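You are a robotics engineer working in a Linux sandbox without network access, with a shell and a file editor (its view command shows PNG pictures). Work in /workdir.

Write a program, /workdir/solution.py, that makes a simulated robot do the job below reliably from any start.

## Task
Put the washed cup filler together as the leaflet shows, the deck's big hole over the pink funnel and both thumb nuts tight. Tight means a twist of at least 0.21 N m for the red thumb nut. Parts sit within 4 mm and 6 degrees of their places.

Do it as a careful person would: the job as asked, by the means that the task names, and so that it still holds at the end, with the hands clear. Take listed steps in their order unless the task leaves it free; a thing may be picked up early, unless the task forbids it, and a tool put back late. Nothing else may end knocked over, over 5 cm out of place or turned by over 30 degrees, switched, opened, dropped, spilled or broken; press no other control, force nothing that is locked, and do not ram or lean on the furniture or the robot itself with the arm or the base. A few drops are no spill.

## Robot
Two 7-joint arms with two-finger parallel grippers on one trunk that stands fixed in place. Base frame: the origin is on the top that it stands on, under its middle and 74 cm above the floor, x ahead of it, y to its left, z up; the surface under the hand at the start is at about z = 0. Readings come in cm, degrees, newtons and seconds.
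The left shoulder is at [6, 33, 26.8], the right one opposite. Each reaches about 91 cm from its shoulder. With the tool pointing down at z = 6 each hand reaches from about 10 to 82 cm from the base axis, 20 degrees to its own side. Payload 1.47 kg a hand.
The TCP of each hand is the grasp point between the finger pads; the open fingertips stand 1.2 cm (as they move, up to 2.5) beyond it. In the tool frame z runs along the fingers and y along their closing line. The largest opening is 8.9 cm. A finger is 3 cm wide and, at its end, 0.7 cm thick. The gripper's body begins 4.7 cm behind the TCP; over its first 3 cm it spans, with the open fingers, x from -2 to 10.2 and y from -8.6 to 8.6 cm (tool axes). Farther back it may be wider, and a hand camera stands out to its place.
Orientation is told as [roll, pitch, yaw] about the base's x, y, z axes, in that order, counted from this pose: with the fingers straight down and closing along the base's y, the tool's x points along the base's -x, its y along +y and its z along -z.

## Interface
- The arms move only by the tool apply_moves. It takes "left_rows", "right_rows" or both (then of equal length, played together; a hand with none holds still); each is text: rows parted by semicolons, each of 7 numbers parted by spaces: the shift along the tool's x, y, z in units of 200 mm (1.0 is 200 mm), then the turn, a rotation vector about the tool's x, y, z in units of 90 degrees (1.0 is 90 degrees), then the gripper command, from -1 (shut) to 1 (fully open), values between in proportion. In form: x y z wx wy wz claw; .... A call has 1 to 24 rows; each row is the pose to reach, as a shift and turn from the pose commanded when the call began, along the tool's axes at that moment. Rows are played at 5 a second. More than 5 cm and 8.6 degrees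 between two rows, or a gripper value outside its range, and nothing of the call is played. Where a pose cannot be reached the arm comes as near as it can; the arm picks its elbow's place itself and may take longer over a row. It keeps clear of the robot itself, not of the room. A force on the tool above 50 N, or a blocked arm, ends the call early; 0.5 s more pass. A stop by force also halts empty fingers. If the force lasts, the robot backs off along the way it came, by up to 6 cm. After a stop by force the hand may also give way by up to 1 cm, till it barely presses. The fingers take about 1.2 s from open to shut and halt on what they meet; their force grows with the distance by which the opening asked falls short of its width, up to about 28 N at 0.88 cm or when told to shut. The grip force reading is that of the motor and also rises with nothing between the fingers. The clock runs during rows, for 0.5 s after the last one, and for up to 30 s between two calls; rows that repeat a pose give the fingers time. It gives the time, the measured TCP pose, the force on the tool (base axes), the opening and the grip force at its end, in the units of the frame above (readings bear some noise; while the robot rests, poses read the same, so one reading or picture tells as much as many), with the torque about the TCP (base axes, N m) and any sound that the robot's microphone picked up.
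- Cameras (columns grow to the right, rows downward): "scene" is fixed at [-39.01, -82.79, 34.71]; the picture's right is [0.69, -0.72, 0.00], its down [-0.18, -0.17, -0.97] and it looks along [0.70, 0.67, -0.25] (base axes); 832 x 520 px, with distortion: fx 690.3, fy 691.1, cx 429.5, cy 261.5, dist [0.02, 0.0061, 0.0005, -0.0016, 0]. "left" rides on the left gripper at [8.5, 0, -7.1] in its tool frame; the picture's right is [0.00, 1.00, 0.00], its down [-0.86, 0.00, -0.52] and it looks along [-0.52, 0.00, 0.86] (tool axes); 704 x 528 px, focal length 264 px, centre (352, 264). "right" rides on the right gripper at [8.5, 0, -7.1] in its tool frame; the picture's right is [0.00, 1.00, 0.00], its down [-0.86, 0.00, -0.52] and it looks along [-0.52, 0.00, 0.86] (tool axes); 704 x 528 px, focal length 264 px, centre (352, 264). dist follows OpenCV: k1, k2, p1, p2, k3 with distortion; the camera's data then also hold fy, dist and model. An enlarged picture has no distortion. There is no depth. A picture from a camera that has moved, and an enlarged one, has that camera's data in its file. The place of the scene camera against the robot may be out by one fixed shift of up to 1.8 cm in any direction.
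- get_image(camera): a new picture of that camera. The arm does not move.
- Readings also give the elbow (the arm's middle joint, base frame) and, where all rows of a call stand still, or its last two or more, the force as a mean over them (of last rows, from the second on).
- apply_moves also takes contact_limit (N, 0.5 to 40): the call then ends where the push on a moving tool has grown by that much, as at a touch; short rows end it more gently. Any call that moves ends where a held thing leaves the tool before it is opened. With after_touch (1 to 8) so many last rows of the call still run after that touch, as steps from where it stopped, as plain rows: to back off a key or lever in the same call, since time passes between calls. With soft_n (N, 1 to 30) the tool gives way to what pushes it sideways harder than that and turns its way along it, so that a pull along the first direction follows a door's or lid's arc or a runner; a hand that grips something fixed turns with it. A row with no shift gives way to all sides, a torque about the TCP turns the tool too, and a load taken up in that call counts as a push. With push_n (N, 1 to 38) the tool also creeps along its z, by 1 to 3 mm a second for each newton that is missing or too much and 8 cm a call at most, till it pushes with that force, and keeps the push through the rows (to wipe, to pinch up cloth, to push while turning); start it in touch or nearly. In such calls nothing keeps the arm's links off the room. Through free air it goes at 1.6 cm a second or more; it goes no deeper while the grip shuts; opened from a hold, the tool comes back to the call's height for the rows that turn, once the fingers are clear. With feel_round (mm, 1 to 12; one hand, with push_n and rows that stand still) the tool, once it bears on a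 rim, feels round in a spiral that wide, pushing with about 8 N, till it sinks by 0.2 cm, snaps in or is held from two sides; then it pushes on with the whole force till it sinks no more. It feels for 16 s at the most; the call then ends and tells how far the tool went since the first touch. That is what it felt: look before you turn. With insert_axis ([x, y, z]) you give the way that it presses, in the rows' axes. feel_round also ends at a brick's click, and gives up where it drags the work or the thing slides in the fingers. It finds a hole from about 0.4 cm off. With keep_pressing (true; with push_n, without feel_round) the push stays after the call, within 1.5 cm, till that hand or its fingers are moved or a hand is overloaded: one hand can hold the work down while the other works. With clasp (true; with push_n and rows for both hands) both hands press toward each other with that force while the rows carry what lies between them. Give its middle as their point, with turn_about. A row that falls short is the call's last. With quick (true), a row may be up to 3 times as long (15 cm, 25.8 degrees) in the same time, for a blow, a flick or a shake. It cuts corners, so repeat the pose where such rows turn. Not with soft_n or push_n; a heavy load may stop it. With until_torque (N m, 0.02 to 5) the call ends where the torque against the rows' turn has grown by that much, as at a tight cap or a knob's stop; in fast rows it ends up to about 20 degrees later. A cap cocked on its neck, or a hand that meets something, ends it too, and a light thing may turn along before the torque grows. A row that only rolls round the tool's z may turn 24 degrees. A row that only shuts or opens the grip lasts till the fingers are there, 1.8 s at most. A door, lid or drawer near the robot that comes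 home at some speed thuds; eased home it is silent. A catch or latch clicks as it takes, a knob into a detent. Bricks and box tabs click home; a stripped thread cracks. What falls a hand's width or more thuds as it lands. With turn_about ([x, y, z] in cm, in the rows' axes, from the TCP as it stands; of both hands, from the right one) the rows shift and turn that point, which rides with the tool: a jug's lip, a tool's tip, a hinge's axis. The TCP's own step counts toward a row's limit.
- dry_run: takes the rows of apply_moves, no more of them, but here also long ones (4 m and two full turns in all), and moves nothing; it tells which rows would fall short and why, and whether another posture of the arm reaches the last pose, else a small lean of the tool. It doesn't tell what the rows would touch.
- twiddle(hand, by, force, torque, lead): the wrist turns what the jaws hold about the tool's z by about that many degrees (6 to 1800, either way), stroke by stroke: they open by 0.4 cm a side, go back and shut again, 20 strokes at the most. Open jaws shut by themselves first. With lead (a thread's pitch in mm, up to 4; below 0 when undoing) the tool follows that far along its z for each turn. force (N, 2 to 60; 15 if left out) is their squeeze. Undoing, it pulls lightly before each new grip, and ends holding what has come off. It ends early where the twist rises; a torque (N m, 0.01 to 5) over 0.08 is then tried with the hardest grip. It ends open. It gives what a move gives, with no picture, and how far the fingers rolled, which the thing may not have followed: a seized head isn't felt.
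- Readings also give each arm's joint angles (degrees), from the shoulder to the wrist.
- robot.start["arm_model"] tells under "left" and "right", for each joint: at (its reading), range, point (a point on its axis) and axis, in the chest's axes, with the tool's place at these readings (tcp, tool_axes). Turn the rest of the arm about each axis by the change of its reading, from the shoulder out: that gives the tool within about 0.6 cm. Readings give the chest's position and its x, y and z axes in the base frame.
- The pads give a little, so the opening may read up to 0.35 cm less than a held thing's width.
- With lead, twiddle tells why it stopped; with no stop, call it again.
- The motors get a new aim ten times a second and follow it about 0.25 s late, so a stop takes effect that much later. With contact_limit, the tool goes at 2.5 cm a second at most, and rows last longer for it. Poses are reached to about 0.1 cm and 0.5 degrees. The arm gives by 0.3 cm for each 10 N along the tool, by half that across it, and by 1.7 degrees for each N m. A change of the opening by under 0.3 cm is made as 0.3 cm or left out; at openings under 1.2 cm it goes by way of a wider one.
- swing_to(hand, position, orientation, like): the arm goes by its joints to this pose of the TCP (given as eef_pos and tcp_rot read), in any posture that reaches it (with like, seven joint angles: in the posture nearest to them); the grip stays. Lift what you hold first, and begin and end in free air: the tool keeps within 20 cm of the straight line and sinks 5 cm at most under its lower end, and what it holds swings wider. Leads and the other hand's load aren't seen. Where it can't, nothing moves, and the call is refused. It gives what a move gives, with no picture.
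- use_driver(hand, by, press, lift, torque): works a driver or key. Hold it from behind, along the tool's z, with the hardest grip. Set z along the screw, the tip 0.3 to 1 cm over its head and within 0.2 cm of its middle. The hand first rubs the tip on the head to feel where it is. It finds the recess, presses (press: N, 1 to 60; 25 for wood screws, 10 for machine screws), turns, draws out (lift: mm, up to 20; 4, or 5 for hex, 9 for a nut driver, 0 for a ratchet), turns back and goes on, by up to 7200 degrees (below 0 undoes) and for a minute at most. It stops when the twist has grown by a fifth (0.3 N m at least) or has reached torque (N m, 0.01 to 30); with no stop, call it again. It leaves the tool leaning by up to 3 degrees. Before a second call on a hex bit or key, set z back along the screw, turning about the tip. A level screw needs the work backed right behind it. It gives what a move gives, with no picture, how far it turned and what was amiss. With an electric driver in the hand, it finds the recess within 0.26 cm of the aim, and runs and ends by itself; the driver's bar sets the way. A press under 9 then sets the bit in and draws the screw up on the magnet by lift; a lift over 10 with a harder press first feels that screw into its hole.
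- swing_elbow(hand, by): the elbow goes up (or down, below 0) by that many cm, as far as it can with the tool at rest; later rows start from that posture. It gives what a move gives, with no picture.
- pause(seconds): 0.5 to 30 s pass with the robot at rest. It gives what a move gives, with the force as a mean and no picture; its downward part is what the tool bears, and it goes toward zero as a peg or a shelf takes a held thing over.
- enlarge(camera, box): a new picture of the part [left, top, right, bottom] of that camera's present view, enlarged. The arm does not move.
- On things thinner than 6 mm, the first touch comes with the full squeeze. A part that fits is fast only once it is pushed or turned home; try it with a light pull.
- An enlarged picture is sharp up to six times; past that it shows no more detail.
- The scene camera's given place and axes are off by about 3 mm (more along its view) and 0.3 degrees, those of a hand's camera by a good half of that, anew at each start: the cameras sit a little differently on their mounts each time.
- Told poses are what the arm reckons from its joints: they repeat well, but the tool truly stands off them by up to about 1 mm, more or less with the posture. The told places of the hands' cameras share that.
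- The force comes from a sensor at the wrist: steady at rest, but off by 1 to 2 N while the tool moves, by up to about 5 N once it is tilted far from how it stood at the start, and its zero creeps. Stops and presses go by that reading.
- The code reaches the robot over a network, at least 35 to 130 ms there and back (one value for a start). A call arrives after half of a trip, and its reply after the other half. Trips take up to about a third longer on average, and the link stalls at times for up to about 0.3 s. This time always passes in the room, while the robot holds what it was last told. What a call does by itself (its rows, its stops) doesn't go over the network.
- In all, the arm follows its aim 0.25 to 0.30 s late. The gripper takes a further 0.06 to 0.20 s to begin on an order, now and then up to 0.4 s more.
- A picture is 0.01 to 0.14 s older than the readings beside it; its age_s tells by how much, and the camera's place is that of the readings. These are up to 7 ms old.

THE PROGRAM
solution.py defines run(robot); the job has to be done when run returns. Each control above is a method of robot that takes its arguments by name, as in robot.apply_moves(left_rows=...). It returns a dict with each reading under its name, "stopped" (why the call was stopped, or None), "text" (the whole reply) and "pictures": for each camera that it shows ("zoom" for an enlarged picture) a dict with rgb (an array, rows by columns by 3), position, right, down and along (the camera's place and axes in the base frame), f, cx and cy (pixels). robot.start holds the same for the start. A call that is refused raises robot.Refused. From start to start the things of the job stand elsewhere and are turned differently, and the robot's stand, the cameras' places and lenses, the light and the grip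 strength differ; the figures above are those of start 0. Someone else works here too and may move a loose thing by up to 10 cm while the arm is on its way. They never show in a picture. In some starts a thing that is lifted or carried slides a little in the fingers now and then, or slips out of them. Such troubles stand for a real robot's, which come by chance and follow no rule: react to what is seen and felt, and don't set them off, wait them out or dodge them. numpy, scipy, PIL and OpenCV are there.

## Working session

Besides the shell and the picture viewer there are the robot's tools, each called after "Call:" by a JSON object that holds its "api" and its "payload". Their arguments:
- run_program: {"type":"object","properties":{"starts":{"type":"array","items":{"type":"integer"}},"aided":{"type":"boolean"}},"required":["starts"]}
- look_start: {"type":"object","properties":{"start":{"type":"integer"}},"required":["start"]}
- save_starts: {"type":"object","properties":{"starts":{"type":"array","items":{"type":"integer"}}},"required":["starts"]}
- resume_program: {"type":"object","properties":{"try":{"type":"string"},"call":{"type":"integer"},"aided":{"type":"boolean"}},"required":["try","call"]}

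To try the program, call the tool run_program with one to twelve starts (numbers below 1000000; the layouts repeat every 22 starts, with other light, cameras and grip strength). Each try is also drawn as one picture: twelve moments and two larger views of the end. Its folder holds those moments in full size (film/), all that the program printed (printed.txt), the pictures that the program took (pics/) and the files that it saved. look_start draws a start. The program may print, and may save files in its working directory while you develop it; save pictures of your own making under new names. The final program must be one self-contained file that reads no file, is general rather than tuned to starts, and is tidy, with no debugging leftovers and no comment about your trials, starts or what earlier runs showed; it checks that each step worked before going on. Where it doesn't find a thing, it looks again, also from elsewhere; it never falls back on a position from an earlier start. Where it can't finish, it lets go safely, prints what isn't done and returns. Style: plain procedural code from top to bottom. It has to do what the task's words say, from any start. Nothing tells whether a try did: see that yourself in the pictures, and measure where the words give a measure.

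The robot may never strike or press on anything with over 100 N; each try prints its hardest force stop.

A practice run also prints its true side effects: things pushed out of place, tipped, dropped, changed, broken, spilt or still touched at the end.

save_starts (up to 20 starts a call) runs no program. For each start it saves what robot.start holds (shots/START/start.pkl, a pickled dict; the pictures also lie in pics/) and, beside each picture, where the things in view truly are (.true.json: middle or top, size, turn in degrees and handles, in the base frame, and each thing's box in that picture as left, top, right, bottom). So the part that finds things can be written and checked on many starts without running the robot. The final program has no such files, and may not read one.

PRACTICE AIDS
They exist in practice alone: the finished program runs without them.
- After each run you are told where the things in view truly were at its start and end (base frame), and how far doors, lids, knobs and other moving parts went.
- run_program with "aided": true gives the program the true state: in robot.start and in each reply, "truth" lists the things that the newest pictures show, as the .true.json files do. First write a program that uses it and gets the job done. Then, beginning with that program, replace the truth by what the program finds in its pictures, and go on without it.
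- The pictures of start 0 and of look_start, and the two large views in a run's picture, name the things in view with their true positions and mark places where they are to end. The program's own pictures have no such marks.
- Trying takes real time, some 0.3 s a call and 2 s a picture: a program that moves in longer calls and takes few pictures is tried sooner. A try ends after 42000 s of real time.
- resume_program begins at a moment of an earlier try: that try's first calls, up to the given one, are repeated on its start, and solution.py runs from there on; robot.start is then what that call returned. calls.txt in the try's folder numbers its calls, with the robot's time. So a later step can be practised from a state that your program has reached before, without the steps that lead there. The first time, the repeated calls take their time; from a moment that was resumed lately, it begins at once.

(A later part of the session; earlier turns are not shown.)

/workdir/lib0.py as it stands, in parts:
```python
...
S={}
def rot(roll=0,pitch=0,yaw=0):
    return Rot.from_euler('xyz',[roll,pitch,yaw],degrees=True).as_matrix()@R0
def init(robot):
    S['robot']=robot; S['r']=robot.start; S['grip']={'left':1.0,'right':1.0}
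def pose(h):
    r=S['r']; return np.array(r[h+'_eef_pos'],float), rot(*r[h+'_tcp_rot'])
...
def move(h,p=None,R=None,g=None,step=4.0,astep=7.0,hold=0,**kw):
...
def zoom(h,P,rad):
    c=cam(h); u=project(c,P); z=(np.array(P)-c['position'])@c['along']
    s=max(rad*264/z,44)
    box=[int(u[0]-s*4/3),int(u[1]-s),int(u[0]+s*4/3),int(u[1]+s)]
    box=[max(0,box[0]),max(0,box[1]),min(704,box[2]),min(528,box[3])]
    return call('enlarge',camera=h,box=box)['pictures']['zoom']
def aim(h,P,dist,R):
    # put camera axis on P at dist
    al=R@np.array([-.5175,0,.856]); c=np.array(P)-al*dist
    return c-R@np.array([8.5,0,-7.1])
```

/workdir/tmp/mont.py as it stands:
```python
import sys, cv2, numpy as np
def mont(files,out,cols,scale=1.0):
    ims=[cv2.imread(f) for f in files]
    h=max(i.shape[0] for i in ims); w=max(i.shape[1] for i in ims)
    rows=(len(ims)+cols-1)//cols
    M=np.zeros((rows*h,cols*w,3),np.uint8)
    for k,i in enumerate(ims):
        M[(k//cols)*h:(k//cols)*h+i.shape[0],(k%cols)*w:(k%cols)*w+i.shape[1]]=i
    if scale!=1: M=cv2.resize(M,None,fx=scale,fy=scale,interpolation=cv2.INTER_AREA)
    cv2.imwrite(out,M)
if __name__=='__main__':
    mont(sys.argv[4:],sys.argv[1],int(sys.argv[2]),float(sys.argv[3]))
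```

View /workdir/tmp/m1.png

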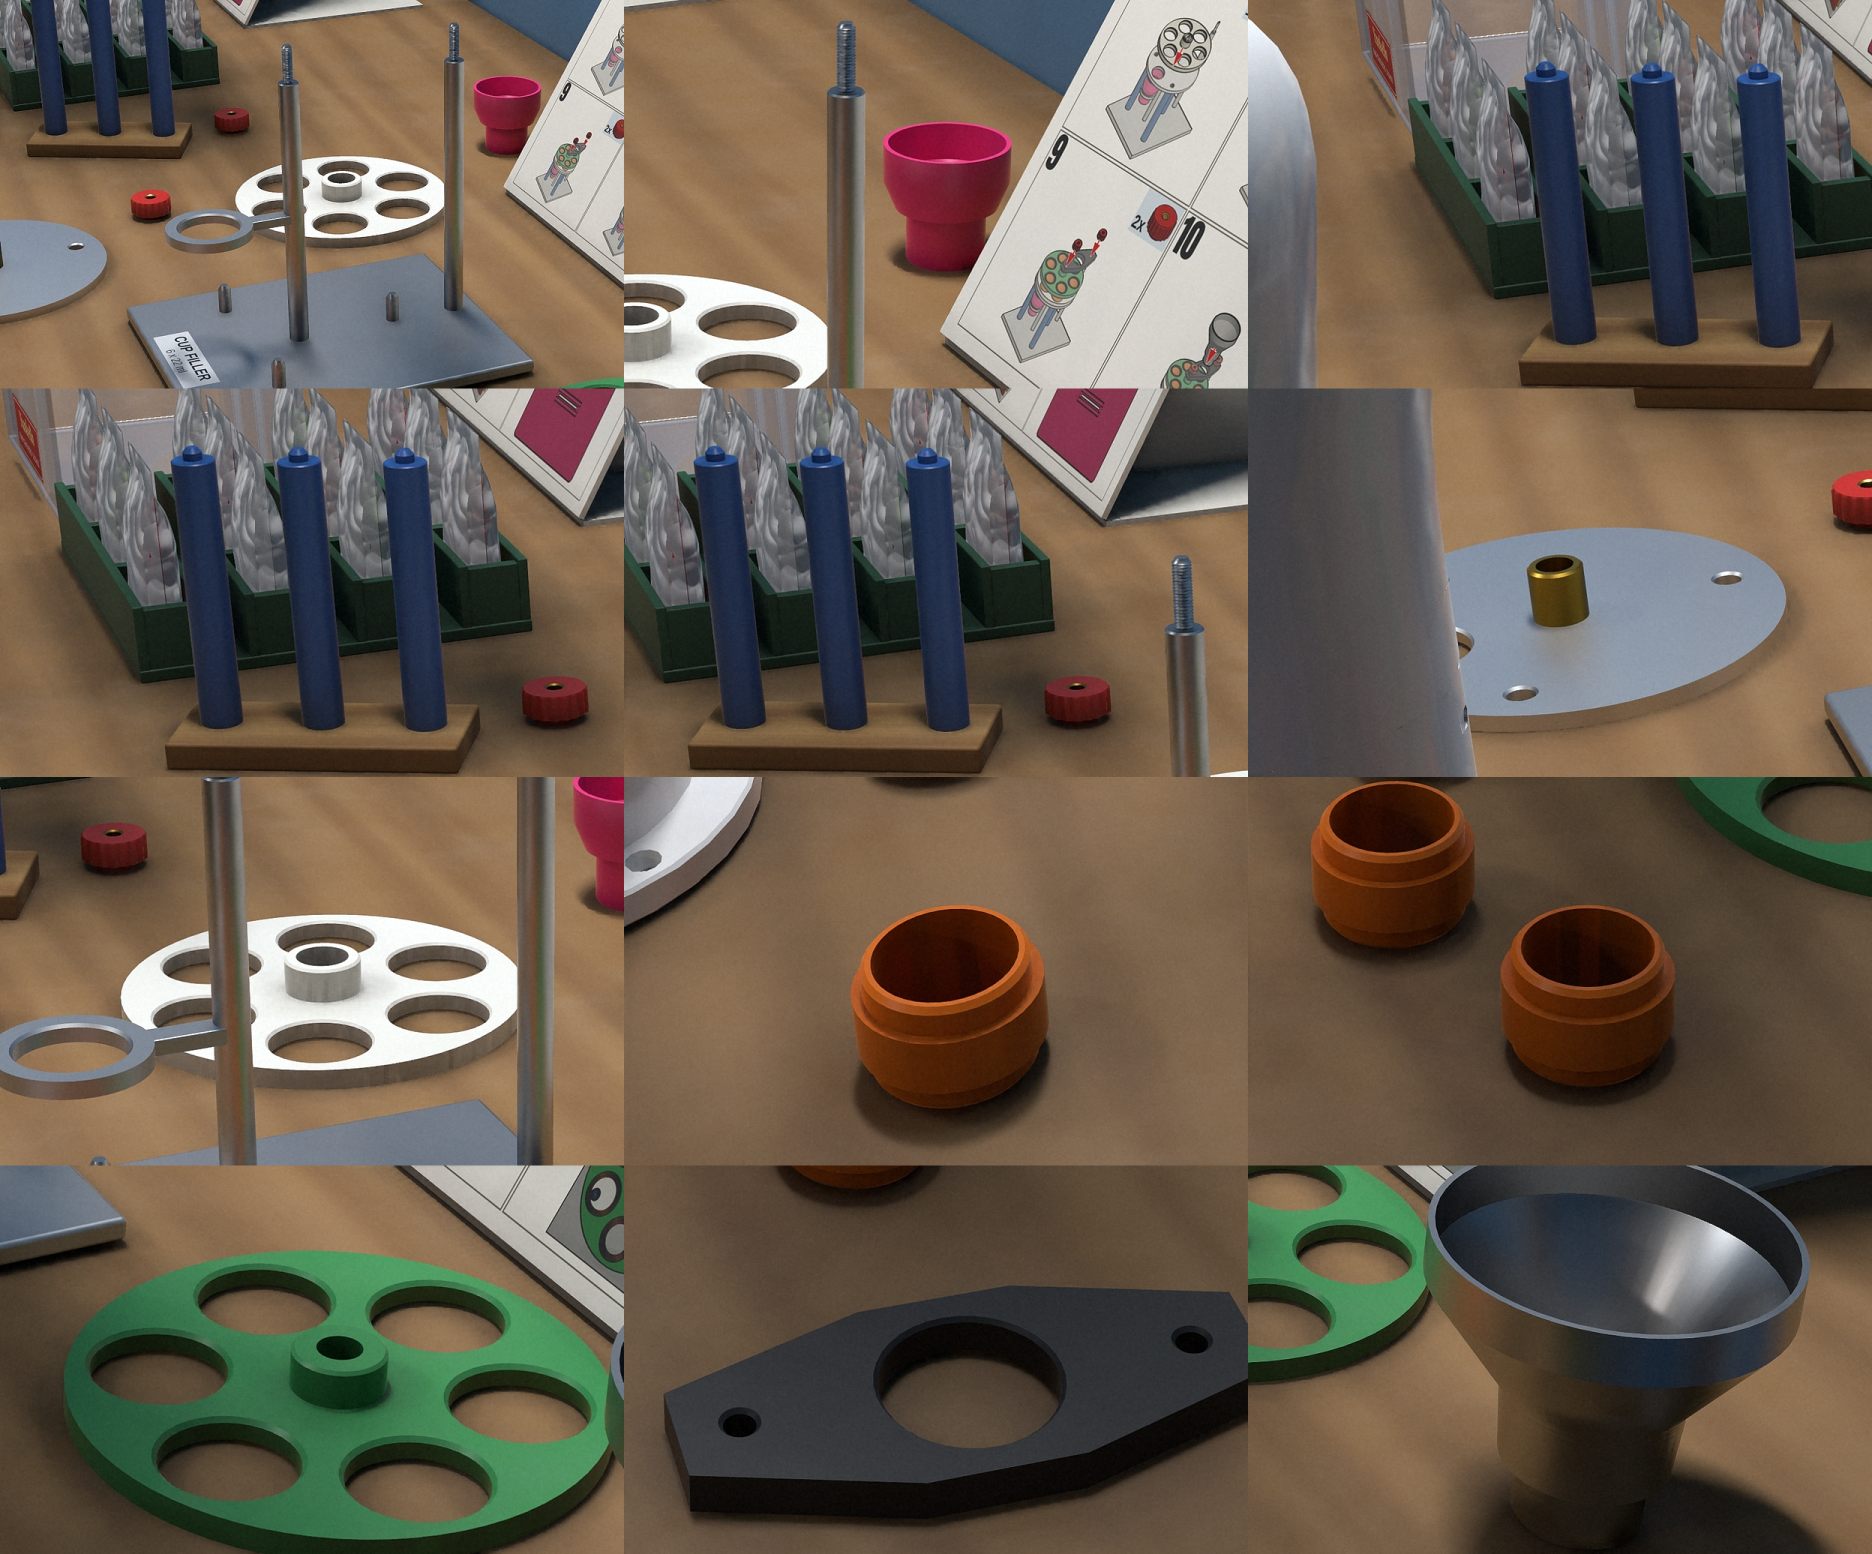

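```bash
cd /workdir; cat > tmp/meas.py <<'EOF'
import pickle,numpy as np,cv2
def L(n,d='runs/005_start0'): return pickle.load(open(f'/workdir/{d}/{n}.pkl','rb'))
def ray(c,u,v):
    d=c['along']+c['right']*(u-c['cx'])/c['f']+c['down']*(v-c['cy'])/c['f']
    return c['position'],d/np.linalg.norm(d)
def tri(*rs):
    A=sum(np.eye(3)-np.outer(d,d) for o,d in rs); b=sum((np.eye(3)-np.outer(d,d))@o for o,d in rs); return np.linalg.solve(A,b).round(2)
def onz(c,u,v,z):
    o,d=ray(c,u,v); return (o+d*(z-o[2])/d[2]).round(2)
def mp(x,y,s=0.9,w=704,h=528): return (x/s)%w,(y/s)%h
def project(pic,P):
    d=np.array(P,float)-pic['position']
    z=d@pic['along']
    return np.stack([pic['cx']+pic['f']*(d@pic['right'])/z,pic['cy']+pic['f']*(d@pic['down'])/z],-1)
EOF
python3 - <<'EOF'
import sys; sys.path.insert(0,'tmp')
from meas import *
ft,fo,r1,r2,rg=[L(n) for n in ['frame_top','frame_obl','rod1','rod2','ring']]
print('rod1 tip',tri(ray(ft,*mp(321,174)),ray(fo,*mp(953,327)),ray(r1,*mp(1594,279))))
print('rod1 sh',tri(ray(ft,*mp(320,181)),ray(fo,*mp(953,293)),ray(r1,*mp(1593,189))))
print('rod2 tip',onz(r2,*mp(325,748),19.7),onz(r1,*mp(1594,279),19.7))
print('pinR',tri(ray(ft,*mp(208,138)),ray(fo,*mp(863,109)),ray(rg,*mp(748,642))))
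print('pinL',tri(ray(ft,*mp(430,138)),ray(fo,*mp(1041,109)),ray(rg,*mp(1163,642))))
print('corner',tri(ray(ft,*mp(152,33)),ray(fo,*mp(807,8))),tri(ray(ft,*mp(152,440)),ray(fo,*mp(840,293))),tri(ray(ft,*mp(484,440)),ray(fo,*mp(1064,293))))
print('ring',tri(ray(ft,*mp(320,64)),ray(fo,*mp(952,112)),ray(rg,*mp(956,697))))
for a in [(1551,189),(1637,189)]: print(onz(r1,*mp(*a),17.7))
for a in [(1570,265),(1618,265)]: print(onz(r1,*mp(*a),19.5))
print(onz(ft,*mp(318,331),2.5))
EOF
```

```text
rod1 tip [ 27.52 -12.95  19.63]
rod1 sh [ 27.53 -12.96  17.32]
rod2 tip [ 37.88 -12.95  19.7 ] [ 27.49 -12.94  19.7 ]
pinR [ 24.38 -18.35   2.71]
pinL [24.37 -7.62  2.75]
corner [ 18.83 -21.46   0.87] [ 39.62 -21.54   0.49] [39.52 -4.52  0.72]
ring [ 22.28 -12.97   9.14]
[ 27.34 -13.51  17.7 ]
[ 27.34 -12.35  17.7 ]
[ 27.42 -13.24  19.5 ]
[ 27.41 -12.64  19.5 ]
[ 33.74 -13.03   2.5 ]
```

```bash
cd /workdir; python3 - <<'EOF'
import pickle,numpy as np
for s in range(12):
    d=pickle.load(open(f'shots/{s}/start.pkl','rb'))
    for h in ('left','right'):
        p=d['pictures'][h]
        print(s,h,p['rgb'].shape,p['f'],p['cx'],p['cy'],p.get('dist'),(p['position']-np.array(d[h+'_eef_pos'])).round(2),p['along'],p['rgb'].reshape(-1,3).mean(0).round(),d[h+'_joint angles'][6],d[h+'_grip_width'])
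EOF
python3 tmp/mont.py tmp/m1.png 4 0.66 shots/{1,3,4,6,8,9}/pics/000_{left,right}.png
```

```text
0 left (528, 704, 3) 263.5 352.0 264.0 None [-8.57  0.03  7.06] [ 5.175e-01 -8.000e-04 -8.557e-01] [124. 115. 105.] -139.6 8.88
0 right (528, 704, 3) 263.5 352.0 264.0 None [-8.65 -0.01  6.99] [ 5.187e-01 -6.000e-04 -8.549e-01] [113. 107. 101.] -138.8 8.88
1 left (528, 704, 3) 263.5 352.0 264.0 None [-8.54  0.05  7.04] [ 0.5183 -0.0017 -0.8552] [125. 109.  89.] -149.9 8.89
1 right (528, 704, 3) 263.5 352.0 264.0 None [-8.62 -0.02  6.98] [ 0.5196 -0.0024 -0.8545] [119. 110.  98.] -139.1 8.89
2 left (528, 704, 3) 263.5 352.0 264.0 None [-8.56  0.06  7.03] [ 0.5188 -0.0029 -0.8549] [113. 104.  92.] -140.4 8.89
2 right (528, 704, 3) 263.5 352.0 264.0 None [-8.67 -0.01  7.  ] [ 5.183e-01  2.000e-04 -8.552e-01] [71. 69. 68.] 120.5 8.89
3 left (528, 704, 3) 263.5 352.0 264.0 None [-8.54  0.06  7.09] [ 5.166e-01  5.000e-04 -8.563e-01] [117. 112. 102.] -141.5 8.89
3 right (528, 704, 3) 263.5 352.0 264.0 None [-8.64  0.    7.  ] [ 5.172e-01  6.000e-04 -8.559e-01] [66. 66. 67.] 94.8 8.89
4 left (528, 704, 3) 263.5 352.0 264.0 None [-8.54  0.02  7.03] [ 0.5182  0.0012 -0.8553] [112. 101.  89.] -144.9 8.88
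4 right (528, 704, 3) 263.5 352.0 264.0 None [-8.66 -0.03  7.01] [ 0.5182  0.0014 -0.8553] [90. 88. 83.] 154.1 8.88
5 left (528, 704, 3) 263.5 352.0 264.0 None [-8.56  0.02  7.05] [ 0.5164  0.002  -0.8563] [121. 109.  97.] -139.9 8.87
5 right (528, 704, 3) 263.5 352.0 264.0 None [-8.63 -0.02  7.  ] [ 0.5165  0.0018 -0.8563] [91. 91. 84.] -138.1 8.87
6 left (528, 704, 3) 263.5 352.0 264.0 None [-8.54  0.05  7.05] [ 5.164e-01 -7.000e-04 -8.563e-01] [120. 111.  99.] -131.4 8.88
6 right (528, 704, 3) 263.5 352.0 264.0 None [-8.64  0.    7.03] [ 0.5159 -0.002  -0.8566] [92. 86. 80.] 91.4 8.88
7 left (528, 704, 3) 263.5 352.0 264.0 None [-8.55  0.03  7.05] [ 0.5177 -0.001  -0.8556] [106.  98.  86.] -136.7 8.88
7 right (528, 704, 3) 263.5 352.0 264.0 None [-8.64 -0.02  7.  ] [ 0.5173 -0.0009 -0.8558] [84. 83. 80.] 93.1 8.88
8 left (528, 704, 3) 263.5 352.0 264.0 None [-8.58  0.04  7.06] [ 5.174e-01  5.000e-04 -8.557e-01] [108.  98.  86.] -131.8 8.89
8 right (528, 704, 3) 263.5 352.0 264.0 None [-8.64  0.01  7.03] [ 5.165e-01  1.000e-04 -8.564e-01] [97. 82. 73.] -142.1 8.89
9 left (528, 704, 3) 263.5 352.0 264.0 None [-8.54  0.03  7.04] [ 5.164e-01  1.000e-04 -8.563e-01] [112. 107.  99.] -138.9 8.88
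9 right (528, 704, 3) 263.5 352.0 264.0 None [-8.65 -0.06  6.98] [ 5.184e-01  8.000e-04 -8.552e-01] [93. 89. 85.] -159.6 8.88
10 left (528, 704, 3) 263.5 352.0 264.0 None [-8.58  0.05  7.06] [ 5.178e-01  5.000e-04 -8.555e-01] [115. 103.  86.] -141.9 8.89
10 right (528, 704, 3) 263.5 352.0 264.0 None [-8.66 -0.02  7.01] [ 5.177e-01  6.000e-04 -8.556e-01] [98. 93. 84.] 154.3 8.89
11 left (528, 704, 3) 263.5 352.0 264.0 None [-8.54  0.02  7.04] [ 0.5176  0.0009 -0.8556] [131. 115. 100.] -138.2 8.89
11 right (528, 704, 3) 263.5 352.0 264.0 None [-8.67  0.01  7.  ] [ 5.178e-01  2.000e-04 -8.555e-01] [116. 104.  93.] -157.7 8.89
```

View /workdir/tmp/m1.png

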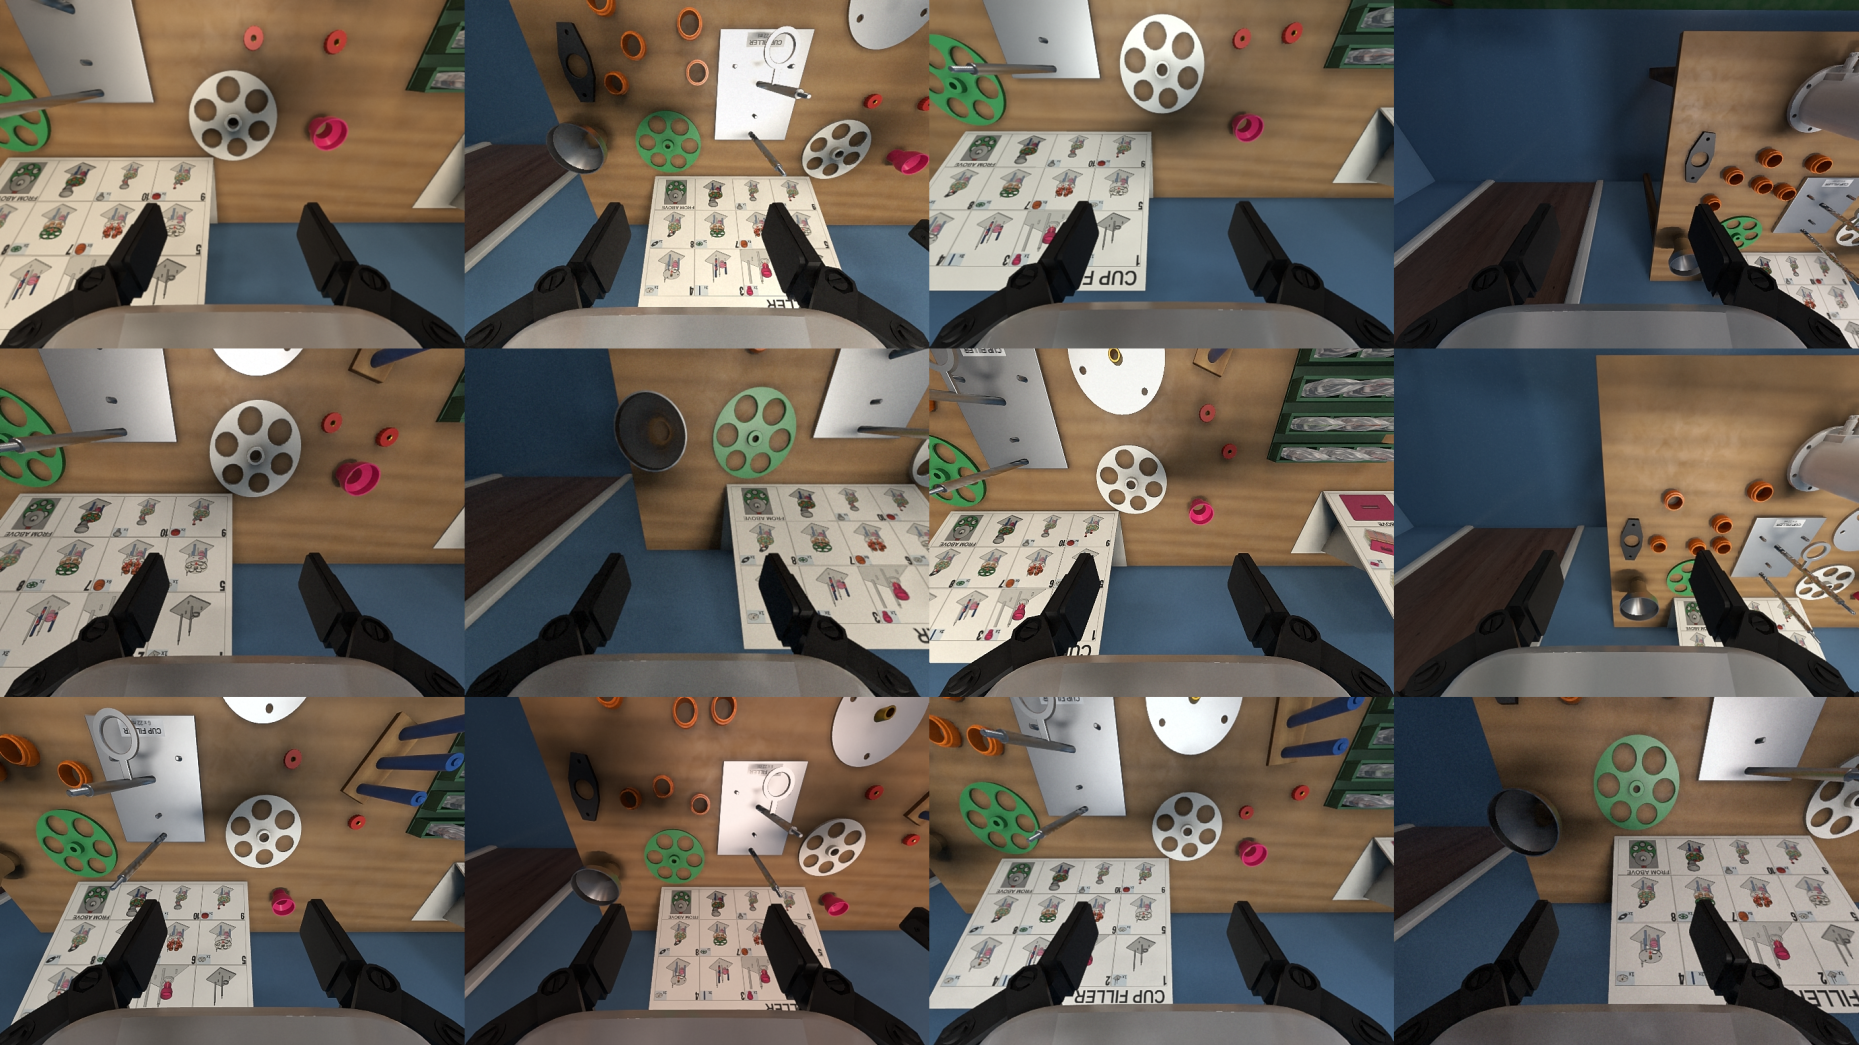

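```bash
cd /workdir; cat > tmp/prof.py <<'EOF'
import sys; sys.path.insert(0,'/workdir/tmp')
from meas import *
from scipy.optimize import minimize
from scipy.signal import find_peaks
def grad(pic,s=1.0):
    if 'g' not in pic:
        im=cv2.GaussianBlur(pic['rgb'].astype(np.float32),(0,0),s)
        pic['g']=(cv2.Sobel(im,-1,1,0)/8,cv2.Sobel(im,-1,0,1)/8)
    return pic['g']
def strength(pic,c,r,z,a0=0,a1=360,n=120):
    a=np.radians(np.linspace(a0,a1,n,endpoint=False))
    P=np.stack([c[0]+r*np.cos(a),c[1]+r*np.sin(a),z+0*a],1); T=np.stack([-np.sin(a),np.cos(a),0*a],1)
    u=project(pic,P)-.5; t=project(pic,P+T*.01)-.5-u; t/=np.linalg.norm(t,axis=1)[:,None]
    gx,gy=[cv2.remap(g,u[None,:,0].astype(np.float32),u[None,:,1].astype(np.float32),cv2.INTER_LINEAR)[0] for g in grad(pic)]
    gn=np.linalg.norm(gx*t[:,1:]-gy*t[:,:1],axis=1)
    return np.sqrt(gn).mean()
def fitc(pic,c,r,z,rng=0.3):
    best=max(((strength(pic,(c[0]+dx,c[1]+dy),r+dr,z,n=40),dx,dy,dr) for dx in np.arange(-rng,rng+.01,.05) for dy in np.arange(-rng,rng+.01,.05) for dr in np.arange(-.1,.11,.05)))
    x0=np.array([c[0]+best[1],c[1]+best[2],r+best[3]])
    res=minimize(lambda x:-strength(pic,x[:2],x[2],z),x0,method='Nelder-Mead',options=dict(initial_simplex=np.vstack([x0,x0+np.eye(3)*.02]),xatol=1e-3))
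    return res.x.round(3)
def radial(pic,c,z,r0,r1):
    rs=np.arange(r0,r1,.005); v=np.array([strength(pic,c,r,z) for r in rs])
    pk,_=find_peaks(v,prominence=.25)
    return [(round(float(rs[i]),3),round(float(v[i]),1)) for i in pk]
EOF
python3 - <<'EOF'
import sys; sys.path.insert(0,'/workdir/tmp')
from prof import *
for n,c,r,z,r0,r1 in [('cover_top',(41,-32.6),7.9,.8,7,8.5),('cover_top',(41,-32.6),1.35,2.0,.3,2),('cup_top',(43,9),7.9,.8,7,8.5),('cup_top',(43,9),1.05,2.1,.3,2),
  ('deck_top',(24.3,8.5),7.9,.6,7,8.5),('deck_top',(24.3,8.5),.65,2.6,.3,2),('tube_top',(27.7,-41.8),1.6,2.9,1,2.6),('nut_top',(38.3,21.7),1.3,1.5,.1,1.7),
  ('funnel_top',(49.1,25.9),2.55,5.2,1,3),('hopper_top',(44.1,-49.6),5.05,9.8,1,5.5),('bridge_top',(24.1,-51.3),2.05,1.0,1,2.6),('frame_top',(22.3,-13),1.9,9.1,1,3),('ring',(22.3,-13),1.9,9.1,1,3)]:
    p=L(n); x=fitc(p,c,r,z)
    print(n,z,x,radial(p,x[:2],z,r0,r1),p['position'],p['f'])
EOF
```

```text
cover_top 0.8 [ 40.749 -32.569   7.925] [(7.925, 4.6)] [ 40.92 -32.56  27.04] 806.4
cover_top 2.0 [ 40.756 -32.566   1.302] [(0.465, 2.1), (0.66, 7.4), (1.3, 6.0), (1.4, 4.5)] [ 40.92 -32.56  27.04] 806.4
cup_top 0.8 [43.155  8.976  7.92 ] [(7.11, 2.2), (7.92, 8.0)] [42.84  9.03 26.93] 802.9
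cup_top 2.1 [43.134  8.971  1.032] [(0.815, 1.7), (1.03, 9.5), (1.4, 5.5), (1.51, 3.2)] [42.84  9.03 26.93] 802.9
deck_top 0.6 [24.429  8.496  7.919] [(7.92, 8.2)] [24.09  8.51 26.96] 804.1
deck_top 2.6 [24.409  8.49   0.647] [(0.645, 10.0), (0.875, 9.6), (0.965, 10.2)] [24.09  8.51 26.96] 804.1
tube_top 2.9 [ 27.44  -41.79    1.643] [(1.44, 3.6), (1.645, 7.5), (1.785, 6.1), (1.885, 5.0), (2.08, 6.5)] [ 27.47 -41.8   23.36] 1571.9
nut_top 1.5 [38.428 21.673  1.354] [(0.225, 2.0), (0.325, 3.8), (0.435, 6.6), (1.355, 6.3)] [38.15 21.74 26.96] 1580.8
funnel_top 5.2 [49.242 25.847  2.5  ] [(1.17, 2.1), (1.335, 3.5), (2.315, 1.8), (2.5, 6.1), (2.71, 6.2)] [48.94 25.94 24.49] 1434.1
hopper_top 9.8 [ 43.844 -49.625   5.096] [(1.245, 3.7), (1.625, 1.3), (1.845, 1.5), (2.395, 1.2), (2.915, 1.2), (4.78, 3.3), (5.095, 8.4), (5.32, 6.6)] [ 43.83 -49.59  32.99] 1053.9
bridge_top 1.0 [ 23.816 -51.289   2.123] [(1.775, 2.4), (1.955, 3.3), (2.125, 5.1)] [ 23.84 -51.34  22.98] 828.0
frame_top 9.1 [ 22.271 -12.986   1.913] [(1.29, 3.2), (1.8, 4.8), (1.915, 8.4), (2.58, 5.2)] [ 29.11 -13.04  38.92] 831.8
ring 9.1 [ 22.462 -12.958   1.908] [(1.46, 1.9), (1.91, 7.5), (2.575, 5.2), (2.825, 1.9)] [  8.34 -13.    32.88] 1472.1
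```

```bash
cd /workdir; cat > tmp/main.py <<'EOF'
import pickle
def shot(h,P,dist,R,rad,name):
    r=move(h,aim(h,P,dist,R),R)
    move(h,aim(h,P,dist,R),R,hold=3)
    z=zoom(h,P,rad)
    z['tcp']=pose(h)
    print(name,S['r'][h+'_eef_pos'],S['r'][h+'_tcp_rot'],S['r'][h+'_joint angles'],r['stopped'])
    pickle.dump(z,open(name+'.pkl','wb'))
def tilt(p,y): return Rot.from_euler('z',y,degrees=True).as_matrix()@rot(0,p,0)
def run(robot):
    init(robot)
    move('right',[35,-45,35]); 
    def views(h,P,d,rad,name,yaws,pit=(0,)):
        k=0
        for y in yaws:
            for p in pit:
                shot(h,P,d,tilt(p,y),rad,'%s%d'%(name,k)); k+=1
    views('left',[43,9,1],24,8.5,'cup',[0,90,170],(0,25))
    move('left',[40,9,30],tilt(0,90))
    views('left',[24.3,8.5,1],26,8.5,'deck',[90,0],(0,25))
    views('left',[38.3,21.7,1],22,2,'nut',[10,100],(0,25))
    views('left',[49.1,25.9,2.6],24,3.6,'funnel',[100,20],(25,-15))
    move('left',[35,20,30],tilt(0,20))
    views('left',[26.5,23.3,8],30,6,'leg',[20,100],(0,20))
    move('left',[35,10,35],tilt(0,30))
    views('left',[29.4,-13,10],36,14,'frame',[0,60,-40],(0,25))
    views('left',[27.5,-13,18.5],18,2,'tipa',[-40,40],(0,))
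    views('left',[37.9,-13,18.5],18,2,'tipb',[40,-40],(0,))
    move('left',[25,-13,30],tilt(0,0))
    views('left',[24,-13,5],32,7,'ring',[-40,40],(0,))
    move('left',[35,25,35],tilt(0,30))
    views('right',[41,-32.6,1],26,8.5,'cover',[-20,-100,-170],(0,25))
    move('right',[38,-42,30],tilt(0,-100))
    views('right',[44.1,-49.6,5],30,7,'hopper',[-130,-50],(25,-15))
    views('right',[27.7,-41.8,1.4],24,3,'tube',[-60,-150],(0,25))
    views('right',[24.1,-51.3,1],24,7,'bridge',[-150,-70],(0,25))
EOF
cat lib0.py tmp/main.py > solution.py
```

```text
(no output)
```

Call:
{"api": "run_program", "payload": {"starts": [0]}}

```text
start 0: the program ran to its end; ended at 209 s after 163 calls; force stops 0; side effects: none; picture: runs/007_start0/film.png
truly, at the start (base frame, cm): filler frame middle [29.4, -13.0, 9.9], turned -90.0 degrees; filler funnel middle [49.1, 25.9, 2.6], turned -72.0 degrees; filler leg middle [18.1, 25.9, 7.2], turned -107.0 degrees; filler leg middle [22.3, 24.6, 7.2], turned -107.0 degrees; filler leg middle [26.5, 23.3, 7.2], turned -107.0 degrees; filler deck middle [24.3, 8.5, 1.3], turned -50.0 degrees; cup wheel middle [43.0, 9.0, 1.1], turned -78.0 degrees; portion tube middle [17.3, -31.9, 1.4], turned -117.0 degrees; portion tube middle [20.1, -41.8, 1.4], turned -96.0 degrees; portion tube middle [24.5, -27.5, 1.4], turned -82.0 degrees; portion tube middle [25.7, -35.3, 1.4], turned -95.0 degrees; portion tube middle [27.7, -41.8, 1.4], turned -90.0 degrees; cover wheel middle [41.0, -32.6, 1.0], turned -65.0 degrees; hopper bridge middle [24.1, -51.3, 0.5], turned -72.0 degrees; filler hopper middle [44.1, -49.6, 4.9], turned -94.0 degrees; red thumb nut middle [38.3, 21.7, 0.8], turned 92.0 degrees
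truly, at the end (base frame, cm): filler frame middle [29.4, -13.0, 9.9], turned -90.0 degrees; filler funnel middle [49.1, 25.9, 2.6], turned -72.0 degrees; filler leg middle [18.1, 25.9, 7.2], turned -107.0 degrees; filler leg middle [22.3, 24.6, 7.2], turned -107.0 degrees; filler leg middle [26.5, 23.3, 7.2], turned -107.0 degrees; filler deck middle [24.3, 8.5, 1.3], turned -50.0 degrees; cup wheel middle [43.0, 9.0, 1.1], turned -78.0 degrees; portion tube middle [17.3, -31.9, 1.4], turned -117.0 degrees; portion tube middle [20.1, -41.8, 1.4], turned -96.0 degrees; portion tube middle [24.5, -27.5, 1.4], turned -82.0 degrees; portion tube middle [25.7, -35.3, 1.4], turned -95.0 degrees; portion tube middle [27.7, -41.8, 1.4], turned -90.0 degrees; cover wheel middle [41.0, -32.6, 1.0], turned -65.0 degrees; hopper bridge middle [24.1, -51.3, 0.5], turned -72.0 degrees; filler hopper middle [44.1, -49.6, 4.9], turned -94.0 degrees; red thumb nut middle [38.3, 21.7, 0.8], turned 92.0 degrees
 25.2, -39.7] [61.6, 49.4, -16.7, 21.0, 22.6, 134.4, -159.4] None
tipa0 [26.85, -12.54, 26.83] [-0.1, -0.2, -39.9] [85.8, 4.8, -21.3, 105.0, 1.9, 70.3, -155.9] None
tipa1 [26.93, -13.55, 26.85] [-0.4, 0.3, 40.0] [85.6, 6.5, -21.0, 103.1, 2.7, 70.4, -76.2] None
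tipb0 [37.27, -13.55, 26.78] [0.1, -0.1, 39.9] [80.4, 18.8, -29.3, 88.8, 9.2, 74.9, -90.1] None
tipb1 [37.29, -12.48, 26.81] [0.1, 0.3, -39.7] [72.6, 15.9, -20.0, 91.2, 5.5, 74.2, -168.0] None
ring0 [17.85, -7.74, 25.22] [-0.1, 0.0, -39.7] [85.4, -9.7, -11.0, 123.2, -2.0, 66.3, -144.3] None
ring1 [17.74, -18.2, 25.31] [0.0, 0.1, 39.9] [89.8, 9.9, -13.9, 101.0, 2.6, 69.3, -64.8] None
cover0 [36.29, -31.01, 16.25] [-0.2, 0.3, -20.0] [63.0, -48.9, -54.6, 151.8, -41.3, 68.3, -121.5] None
cover1 [42.83, -33.25, 16.87] [0.0, 25.2, -20.0] [97.7, -36.9, -91.1, 119.6, -23.2, 84.6, -138.8] None
cover2 [41.85, -27.71, 16.11] [-0.3, 0.0, -100.0] [58.6, -23.1, -48.5, 143.7, -21.1, 54.3, -54.8] None
cover3 [40.71, -34.54, 16.87] [-0.2, 24.9, -99.9] [52.8, -43.6, -66.3, 147.5, -17.9, 53.3, -75.9] None
cover4 [45.87, -31.7, 16.21] [0.0, 0.0, -169.8] [42.8, -11.1, -40.0, 137.6, -9.1, 51.3, -1.2] None
cover5 [39.09, -32.88, 16.87] [0.2, 25.0, -169.9] [23.4, -45.2, -32.9, 169.5, -34.2, 29.6, 10.8] None
hopper0 [43.11, -50.78, 24.83] [0.0, 24.9, -130.0] [46.3, -51.6, -68.2, 130.4, -26.8, 64.4, -56.3] None
hopper1 [51.51, -40.7, 21.05] [0.2, -14.9, -130.0] [109.8, -17.6, -106.9, 110.9, -28.5, 76.6, -36.6] None
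hopper2 [45.12, -50.79, 24.87] [-0.5, 25.1, -50.2] [86.6, -46.4, -90.4, 97.0, -27.2, 100.8, -127.6] None
hopper3 [36.65, -40.68, 21.09] [0.0, -14.9, -50.2] [43.0, -54.4, -42.1, 153.5, -49.5, 72.1, -100.6] None
tube0 [25.7, -38.49, 14.84] [-0.1, 0.1, -60.0] [29.1, -71.9, -43.2, 168.7, -41.2, 80.4, -98.7] None
tube1 [28.77, -43.65, 15.25] [-0.1, 24.7, -60.0] [43.3, -59.6, -69.5, 145.4, -33.2, 85.2, -113.8] None
tube2 [31.06, -39.78, 14.84] [0.1, 0.2, -149.7] [17.9, -45.0, -33.6, 162.6, -26.9, 59.8, -23.4] None
tube3 [25.88, -42.93, 15.25] [-0.3, 24.6, -150.6] [-8.2, -80.1, -51.3, 176.0, -33.1, 64.8, -45.9] None
bridge0 [27.56, -49.36, 14.51] [0.0, 0.4, -149.9] [9.7, -49.1, -46.9, 160.0, -37.6, 63.7, -36.6] None
bridge1 [22.17, -52.41, 14.84] [0.1, 24.8, -149.8] [-9.4, -72.2, -64.1, 163.7, -38.7, 66.3, -60.9] None
bridge2 [22.75, -47.65, 14.46] [-0.1, 0.1, -69.9] [14.3, -75.0, -51.7, 165.2, -49.6, 84.5, -107.4] None
bridge3 [24.87, -53.31, 14.9] [0.2, 25.0, -70.1] [33.8, -63.2, -74.7, 138.2, -38.8, 91.2, -118.5] None
```

```bash
cd /workdir; cat > tmp/bundle.py <<'EOF'
import sys,glob; sys.path.insert(0,'/workdir/tmp')
from meas import *
from scipy.optimize import least_squares
from scipy.spatial.transform import Rotation as Rot
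def grad(pic,s=1.0):
    if 'g' not in pic:
        im=cv2.GaussianBlur(np.sqrt(pic['rgb'].astype(np.float32))*16,(0,0),s)
        pic['g']=(cv2.Sobel(im,-1,1,0)/8,cv2.Sobel(im,-1,0,1)/8)
    return pic['g']
def corr(pic,c):
    A=np.stack([pic['right'],pic['down'],pic['along']],1)
    B=A@Rot.from_rotvec(c[3:6],degrees=True).as_matrix()
    return dict(pic,position=pic['position']+A@c[:3],right=B[:,0],down=B[:,1],along=B[:,2])
def circ(x,y,z,r,n=60):
    a=np.linspace(0,2*np.pi,n,endpoint=False)
    return np.stack([x+r*np.cos(a),y+r*np.sin(a),z+0*a,-np.sin(a),np.cos(a),0*a],1)
def line(p,q,n=30):
    p=np.array(p,float);q=np.array(q,float); t=np.linspace(.04,.96,n)[:,None]
    return np.hstack([p+(q-p)*t,np.tile((q-p)/np.linalg.norm(q-p),(n,1))])
def place(M,x,y,yaw,z=0):
    R=Rot.from_euler('z',yaw,degrees=True).as_matrix()
    return np.hstack([M[:,:3]@R.T+[x,y,z],M[:,3:]@R.T])
def assoc(pic,M,W):
    u=project(pic,M[:,:3]); t=project(pic,M[:,:3]+M[:,3:]*.01)-u; t/=np.linalg.norm(t,axis=1)[:,None]
    n=np.stack([t[:,1],-t[:,0]],1)
    sc=pic['f']/((M[:,:3]-pic['position'])@pic['along'])
    Wp=max(2.,W*sc.mean())
    s=np.arange(-Wp-1,Wp+1.01,.25)
    X=(u[:,0,None]+n[:,0,None]*s-.5).astype(np.float32);Y=(u[:,1,None]+n[:,1,None]*s-.5).astype(np.float32)
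    gx,gy=[cv2.remap(g,X,Y,cv2.INTER_CUBIC) for g in grad(pic)]
    gn=np.linalg.norm(gx*n[:,None,:1]+gy*n[:,None,1:],axis=2); gt=np.linalg.norm(gx*t[:,None,:1]+gy*t[:,None,1:],axis=2)
    pk=(gn>np.roll(gn,1,1))&(gn>=np.roll(gn,-1,1))&(gn>2.5*gt)&(gn>2.0); pk[:,0]=pk[:,-1]=False
    w=pk*(gn/(gn+4))*np.exp(-.5*(s/(Wp*.6))**2)
    k=w.argmax(1); ok=w.max(1)>0.05
    return u+n*s[k][:,None],n,ok/sc
def solve(views,model,x0,Ws=(.3,.2,.1,.06,.04),prior=None,cam=None):
    x=np.array(x0,float)
    for W in Ws:
        def cams(x): return [corr(p,x[:6] if cam is None else cam) for p in views]
        for p in views: grad(p)
        A=[assoc(p,model(x,p),W) for p in cams(x)]
        def res(x):
            r=[((project(p,model(x,p)[:,:3])-q)*n).sum(1)*w for p,(q,n,w) in zip(cams(x),A)]
            return np.concatenate(r+[(x-x0)*(0.01 if prior is None else prior)])
        x=least_squares(res,x,loss='cauchy',f_scale=W/3,max_nfev=12).x
    r=res(x); print('rms',np.sqrt(np.mean(r[r!=0]**2)).round(4),'frac',(r!=0).mean().round(2))
    return x
def overlay(views,model,x,cam,out,cols=3,scale=.9,col=(0,255,255)):
    ims=[]
    for p in views:
        p=corr(p,cam); im=np.ascontiguousarray(p['rgb'][...,::-1]); im=cv2.copyMakeBorder(im,0,max(0,528-im.shape[0]),0,max(0,704-im.shape[1]),0)[:528,:704].copy()
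        for u in project(p,model(x,p)[:,:3])-.5: cv2.circle(im,(int(u[0]*8),int(u[1]*8)),6,col,-1,cv2.LINE_AA,3)
        ims.append(im)
    while len(ims)%cols: ims.append(ims[0]*0)
    M=np.vstack([np.hstack(ims[i:i+cols]) for i in range(0,len(ims),cols)])
    cv2.imwrite(out,cv2.resize(M,None,fx=scale,fy=scale,interpolation=cv2.INTER_AREA))
def V(n): return [pickle.load(open(f,'rb')) for f in sorted(glob.glob(f'/workdir/runs/007_start0/{n}[0-9].pkl'))]
EOF
python3 - <<'EOF'
import sys; sys.path.insert(0,'/workdir/tmp')
from bundle import *
np.set_printoptions(precision=3,suppress=True,linewidth=200)
for n in ['cup','cover','frame']:
    for p in V(n):
        t,R=p['tcp']; print(n,R.T@(p['position']-t),R.T@p['along'],R.T@p['right'])
def wheel(x,p):
    cx,cy,yaw,zt,rh,R,zh,r1,r2=x[6:]
    M=[circ(0,0,zt,7.9,120)]+[circ(R*np.cos(a),R*np.sin(a),zt,rh,40) for a in np.radians(np.arange(6)*60)]+[circ(0,0,zh,r1,40),circ(0,0,zh,r2,40)]
    return place(np.vstack(M),cx,cy,yaw)
x=solve(V('cup'),wheel,[0]*6+[43,9,12,.8,2.0,5.2,2.1,1.03,1.4],Ws=(.4,.3,.2,.1,.06,.04,.03)); print(x)
overlay(V('cup'),wheel,x,x[:6],'tmp/m1.png')
x=solve(V('cover'),wheel,[0]*6+[41,-32.6,25,.8,2.1,5.2,2.0,.66,1.3],Ws=(.4,.3,.2,.1,.06,.04,.03)); print(x)
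overlay(V('cover'),wheel,x,x[:6],'tmp/m2.png')
EOF
```

```text
cup [ 8.55   0.035 -7.03 ] [-0.517 -0.002  0.856] [-0.     1.     0.002]
cup [ 8.553  0.052 -7.056] [-0.517 -0.001  0.856] [-0.001  1.     0.   ]
cup [ 8.545  0.05  -7.06 ] [-0.516 -0.001  0.857] [0.    1.    0.001]
cup [ 8.56   0.037 -7.046] [-0.516 -0.001  0.856] [0.    1.    0.001]
cup [ 8.571  0.045 -7.06 ] [-0.516  0.001  0.857] [ 0.001  1.    -0.001]
cup [ 8.556  0.009 -7.048] [-0.517  0.002  0.856] [ 0.     1.    -0.002]
cover [ 8.657 -0.023 -6.995] [-0.518 -0.     0.855] [0.    1.    0.001]
cover [ 8.637 -0.002 -7.01 ] [-0.518 -0.001  0.856] [-0.     1.     0.001]
cover [ 8.655 -0.019 -7.02 ] [-0.518  0.     0.855] [ 0.  1. -0.]
cover [ 8.633 -0.003 -7.017] [-0.518  0.001  0.856] [ 0.001  1.    -0.001]
cover [ 8.656  0.003 -7.01 ] [-0.517  0.001  0.856] [ 0.     1.    -0.001]
cover [ 8.666 -0.016 -6.982] [-0.517  0.002  0.856] [ 0.001  1.    -0.002]
frame [ 8.553  0.036 -7.025] [-0.518 -0.001  0.855] [-0.     1.     0.001]
frame [ 8.537  0.053 -7.057] [-0.517 -0.002  0.856] [-0.     1.     0.002]
frame [ 8.545  0.05  -7.04 ] [-0.517 -0.001  0.856] [-0.001  1.     0.001]
frame [ 8.575  0.034 -7.057] [-0.517 -0.001  0.856] [0.    1.    0.001]
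frame [ 8.557  0.039 -7.08 ] [-0.518 -0.     0.855] [0.    1.    0.001]
frame [ 8.53   0.016 -7.071] [-0.518 -0.001  0.856] [-0.     1.     0.001]
rms 0.0176 frac 0.99
[-0.01   0.063  0.147  0.414  0.001 -0.175 43.005  8.967 12.468  0.712  1.96   5.173  2.159  1.022  1.39 ]
rms 0.0297 frac 0.96
[  0.01    0.27    0.092  -0.081  -0.123   0.304  41.051 -32.63   24.55    0.786   2.062   5.094   2.011   0.657   1.299]
```

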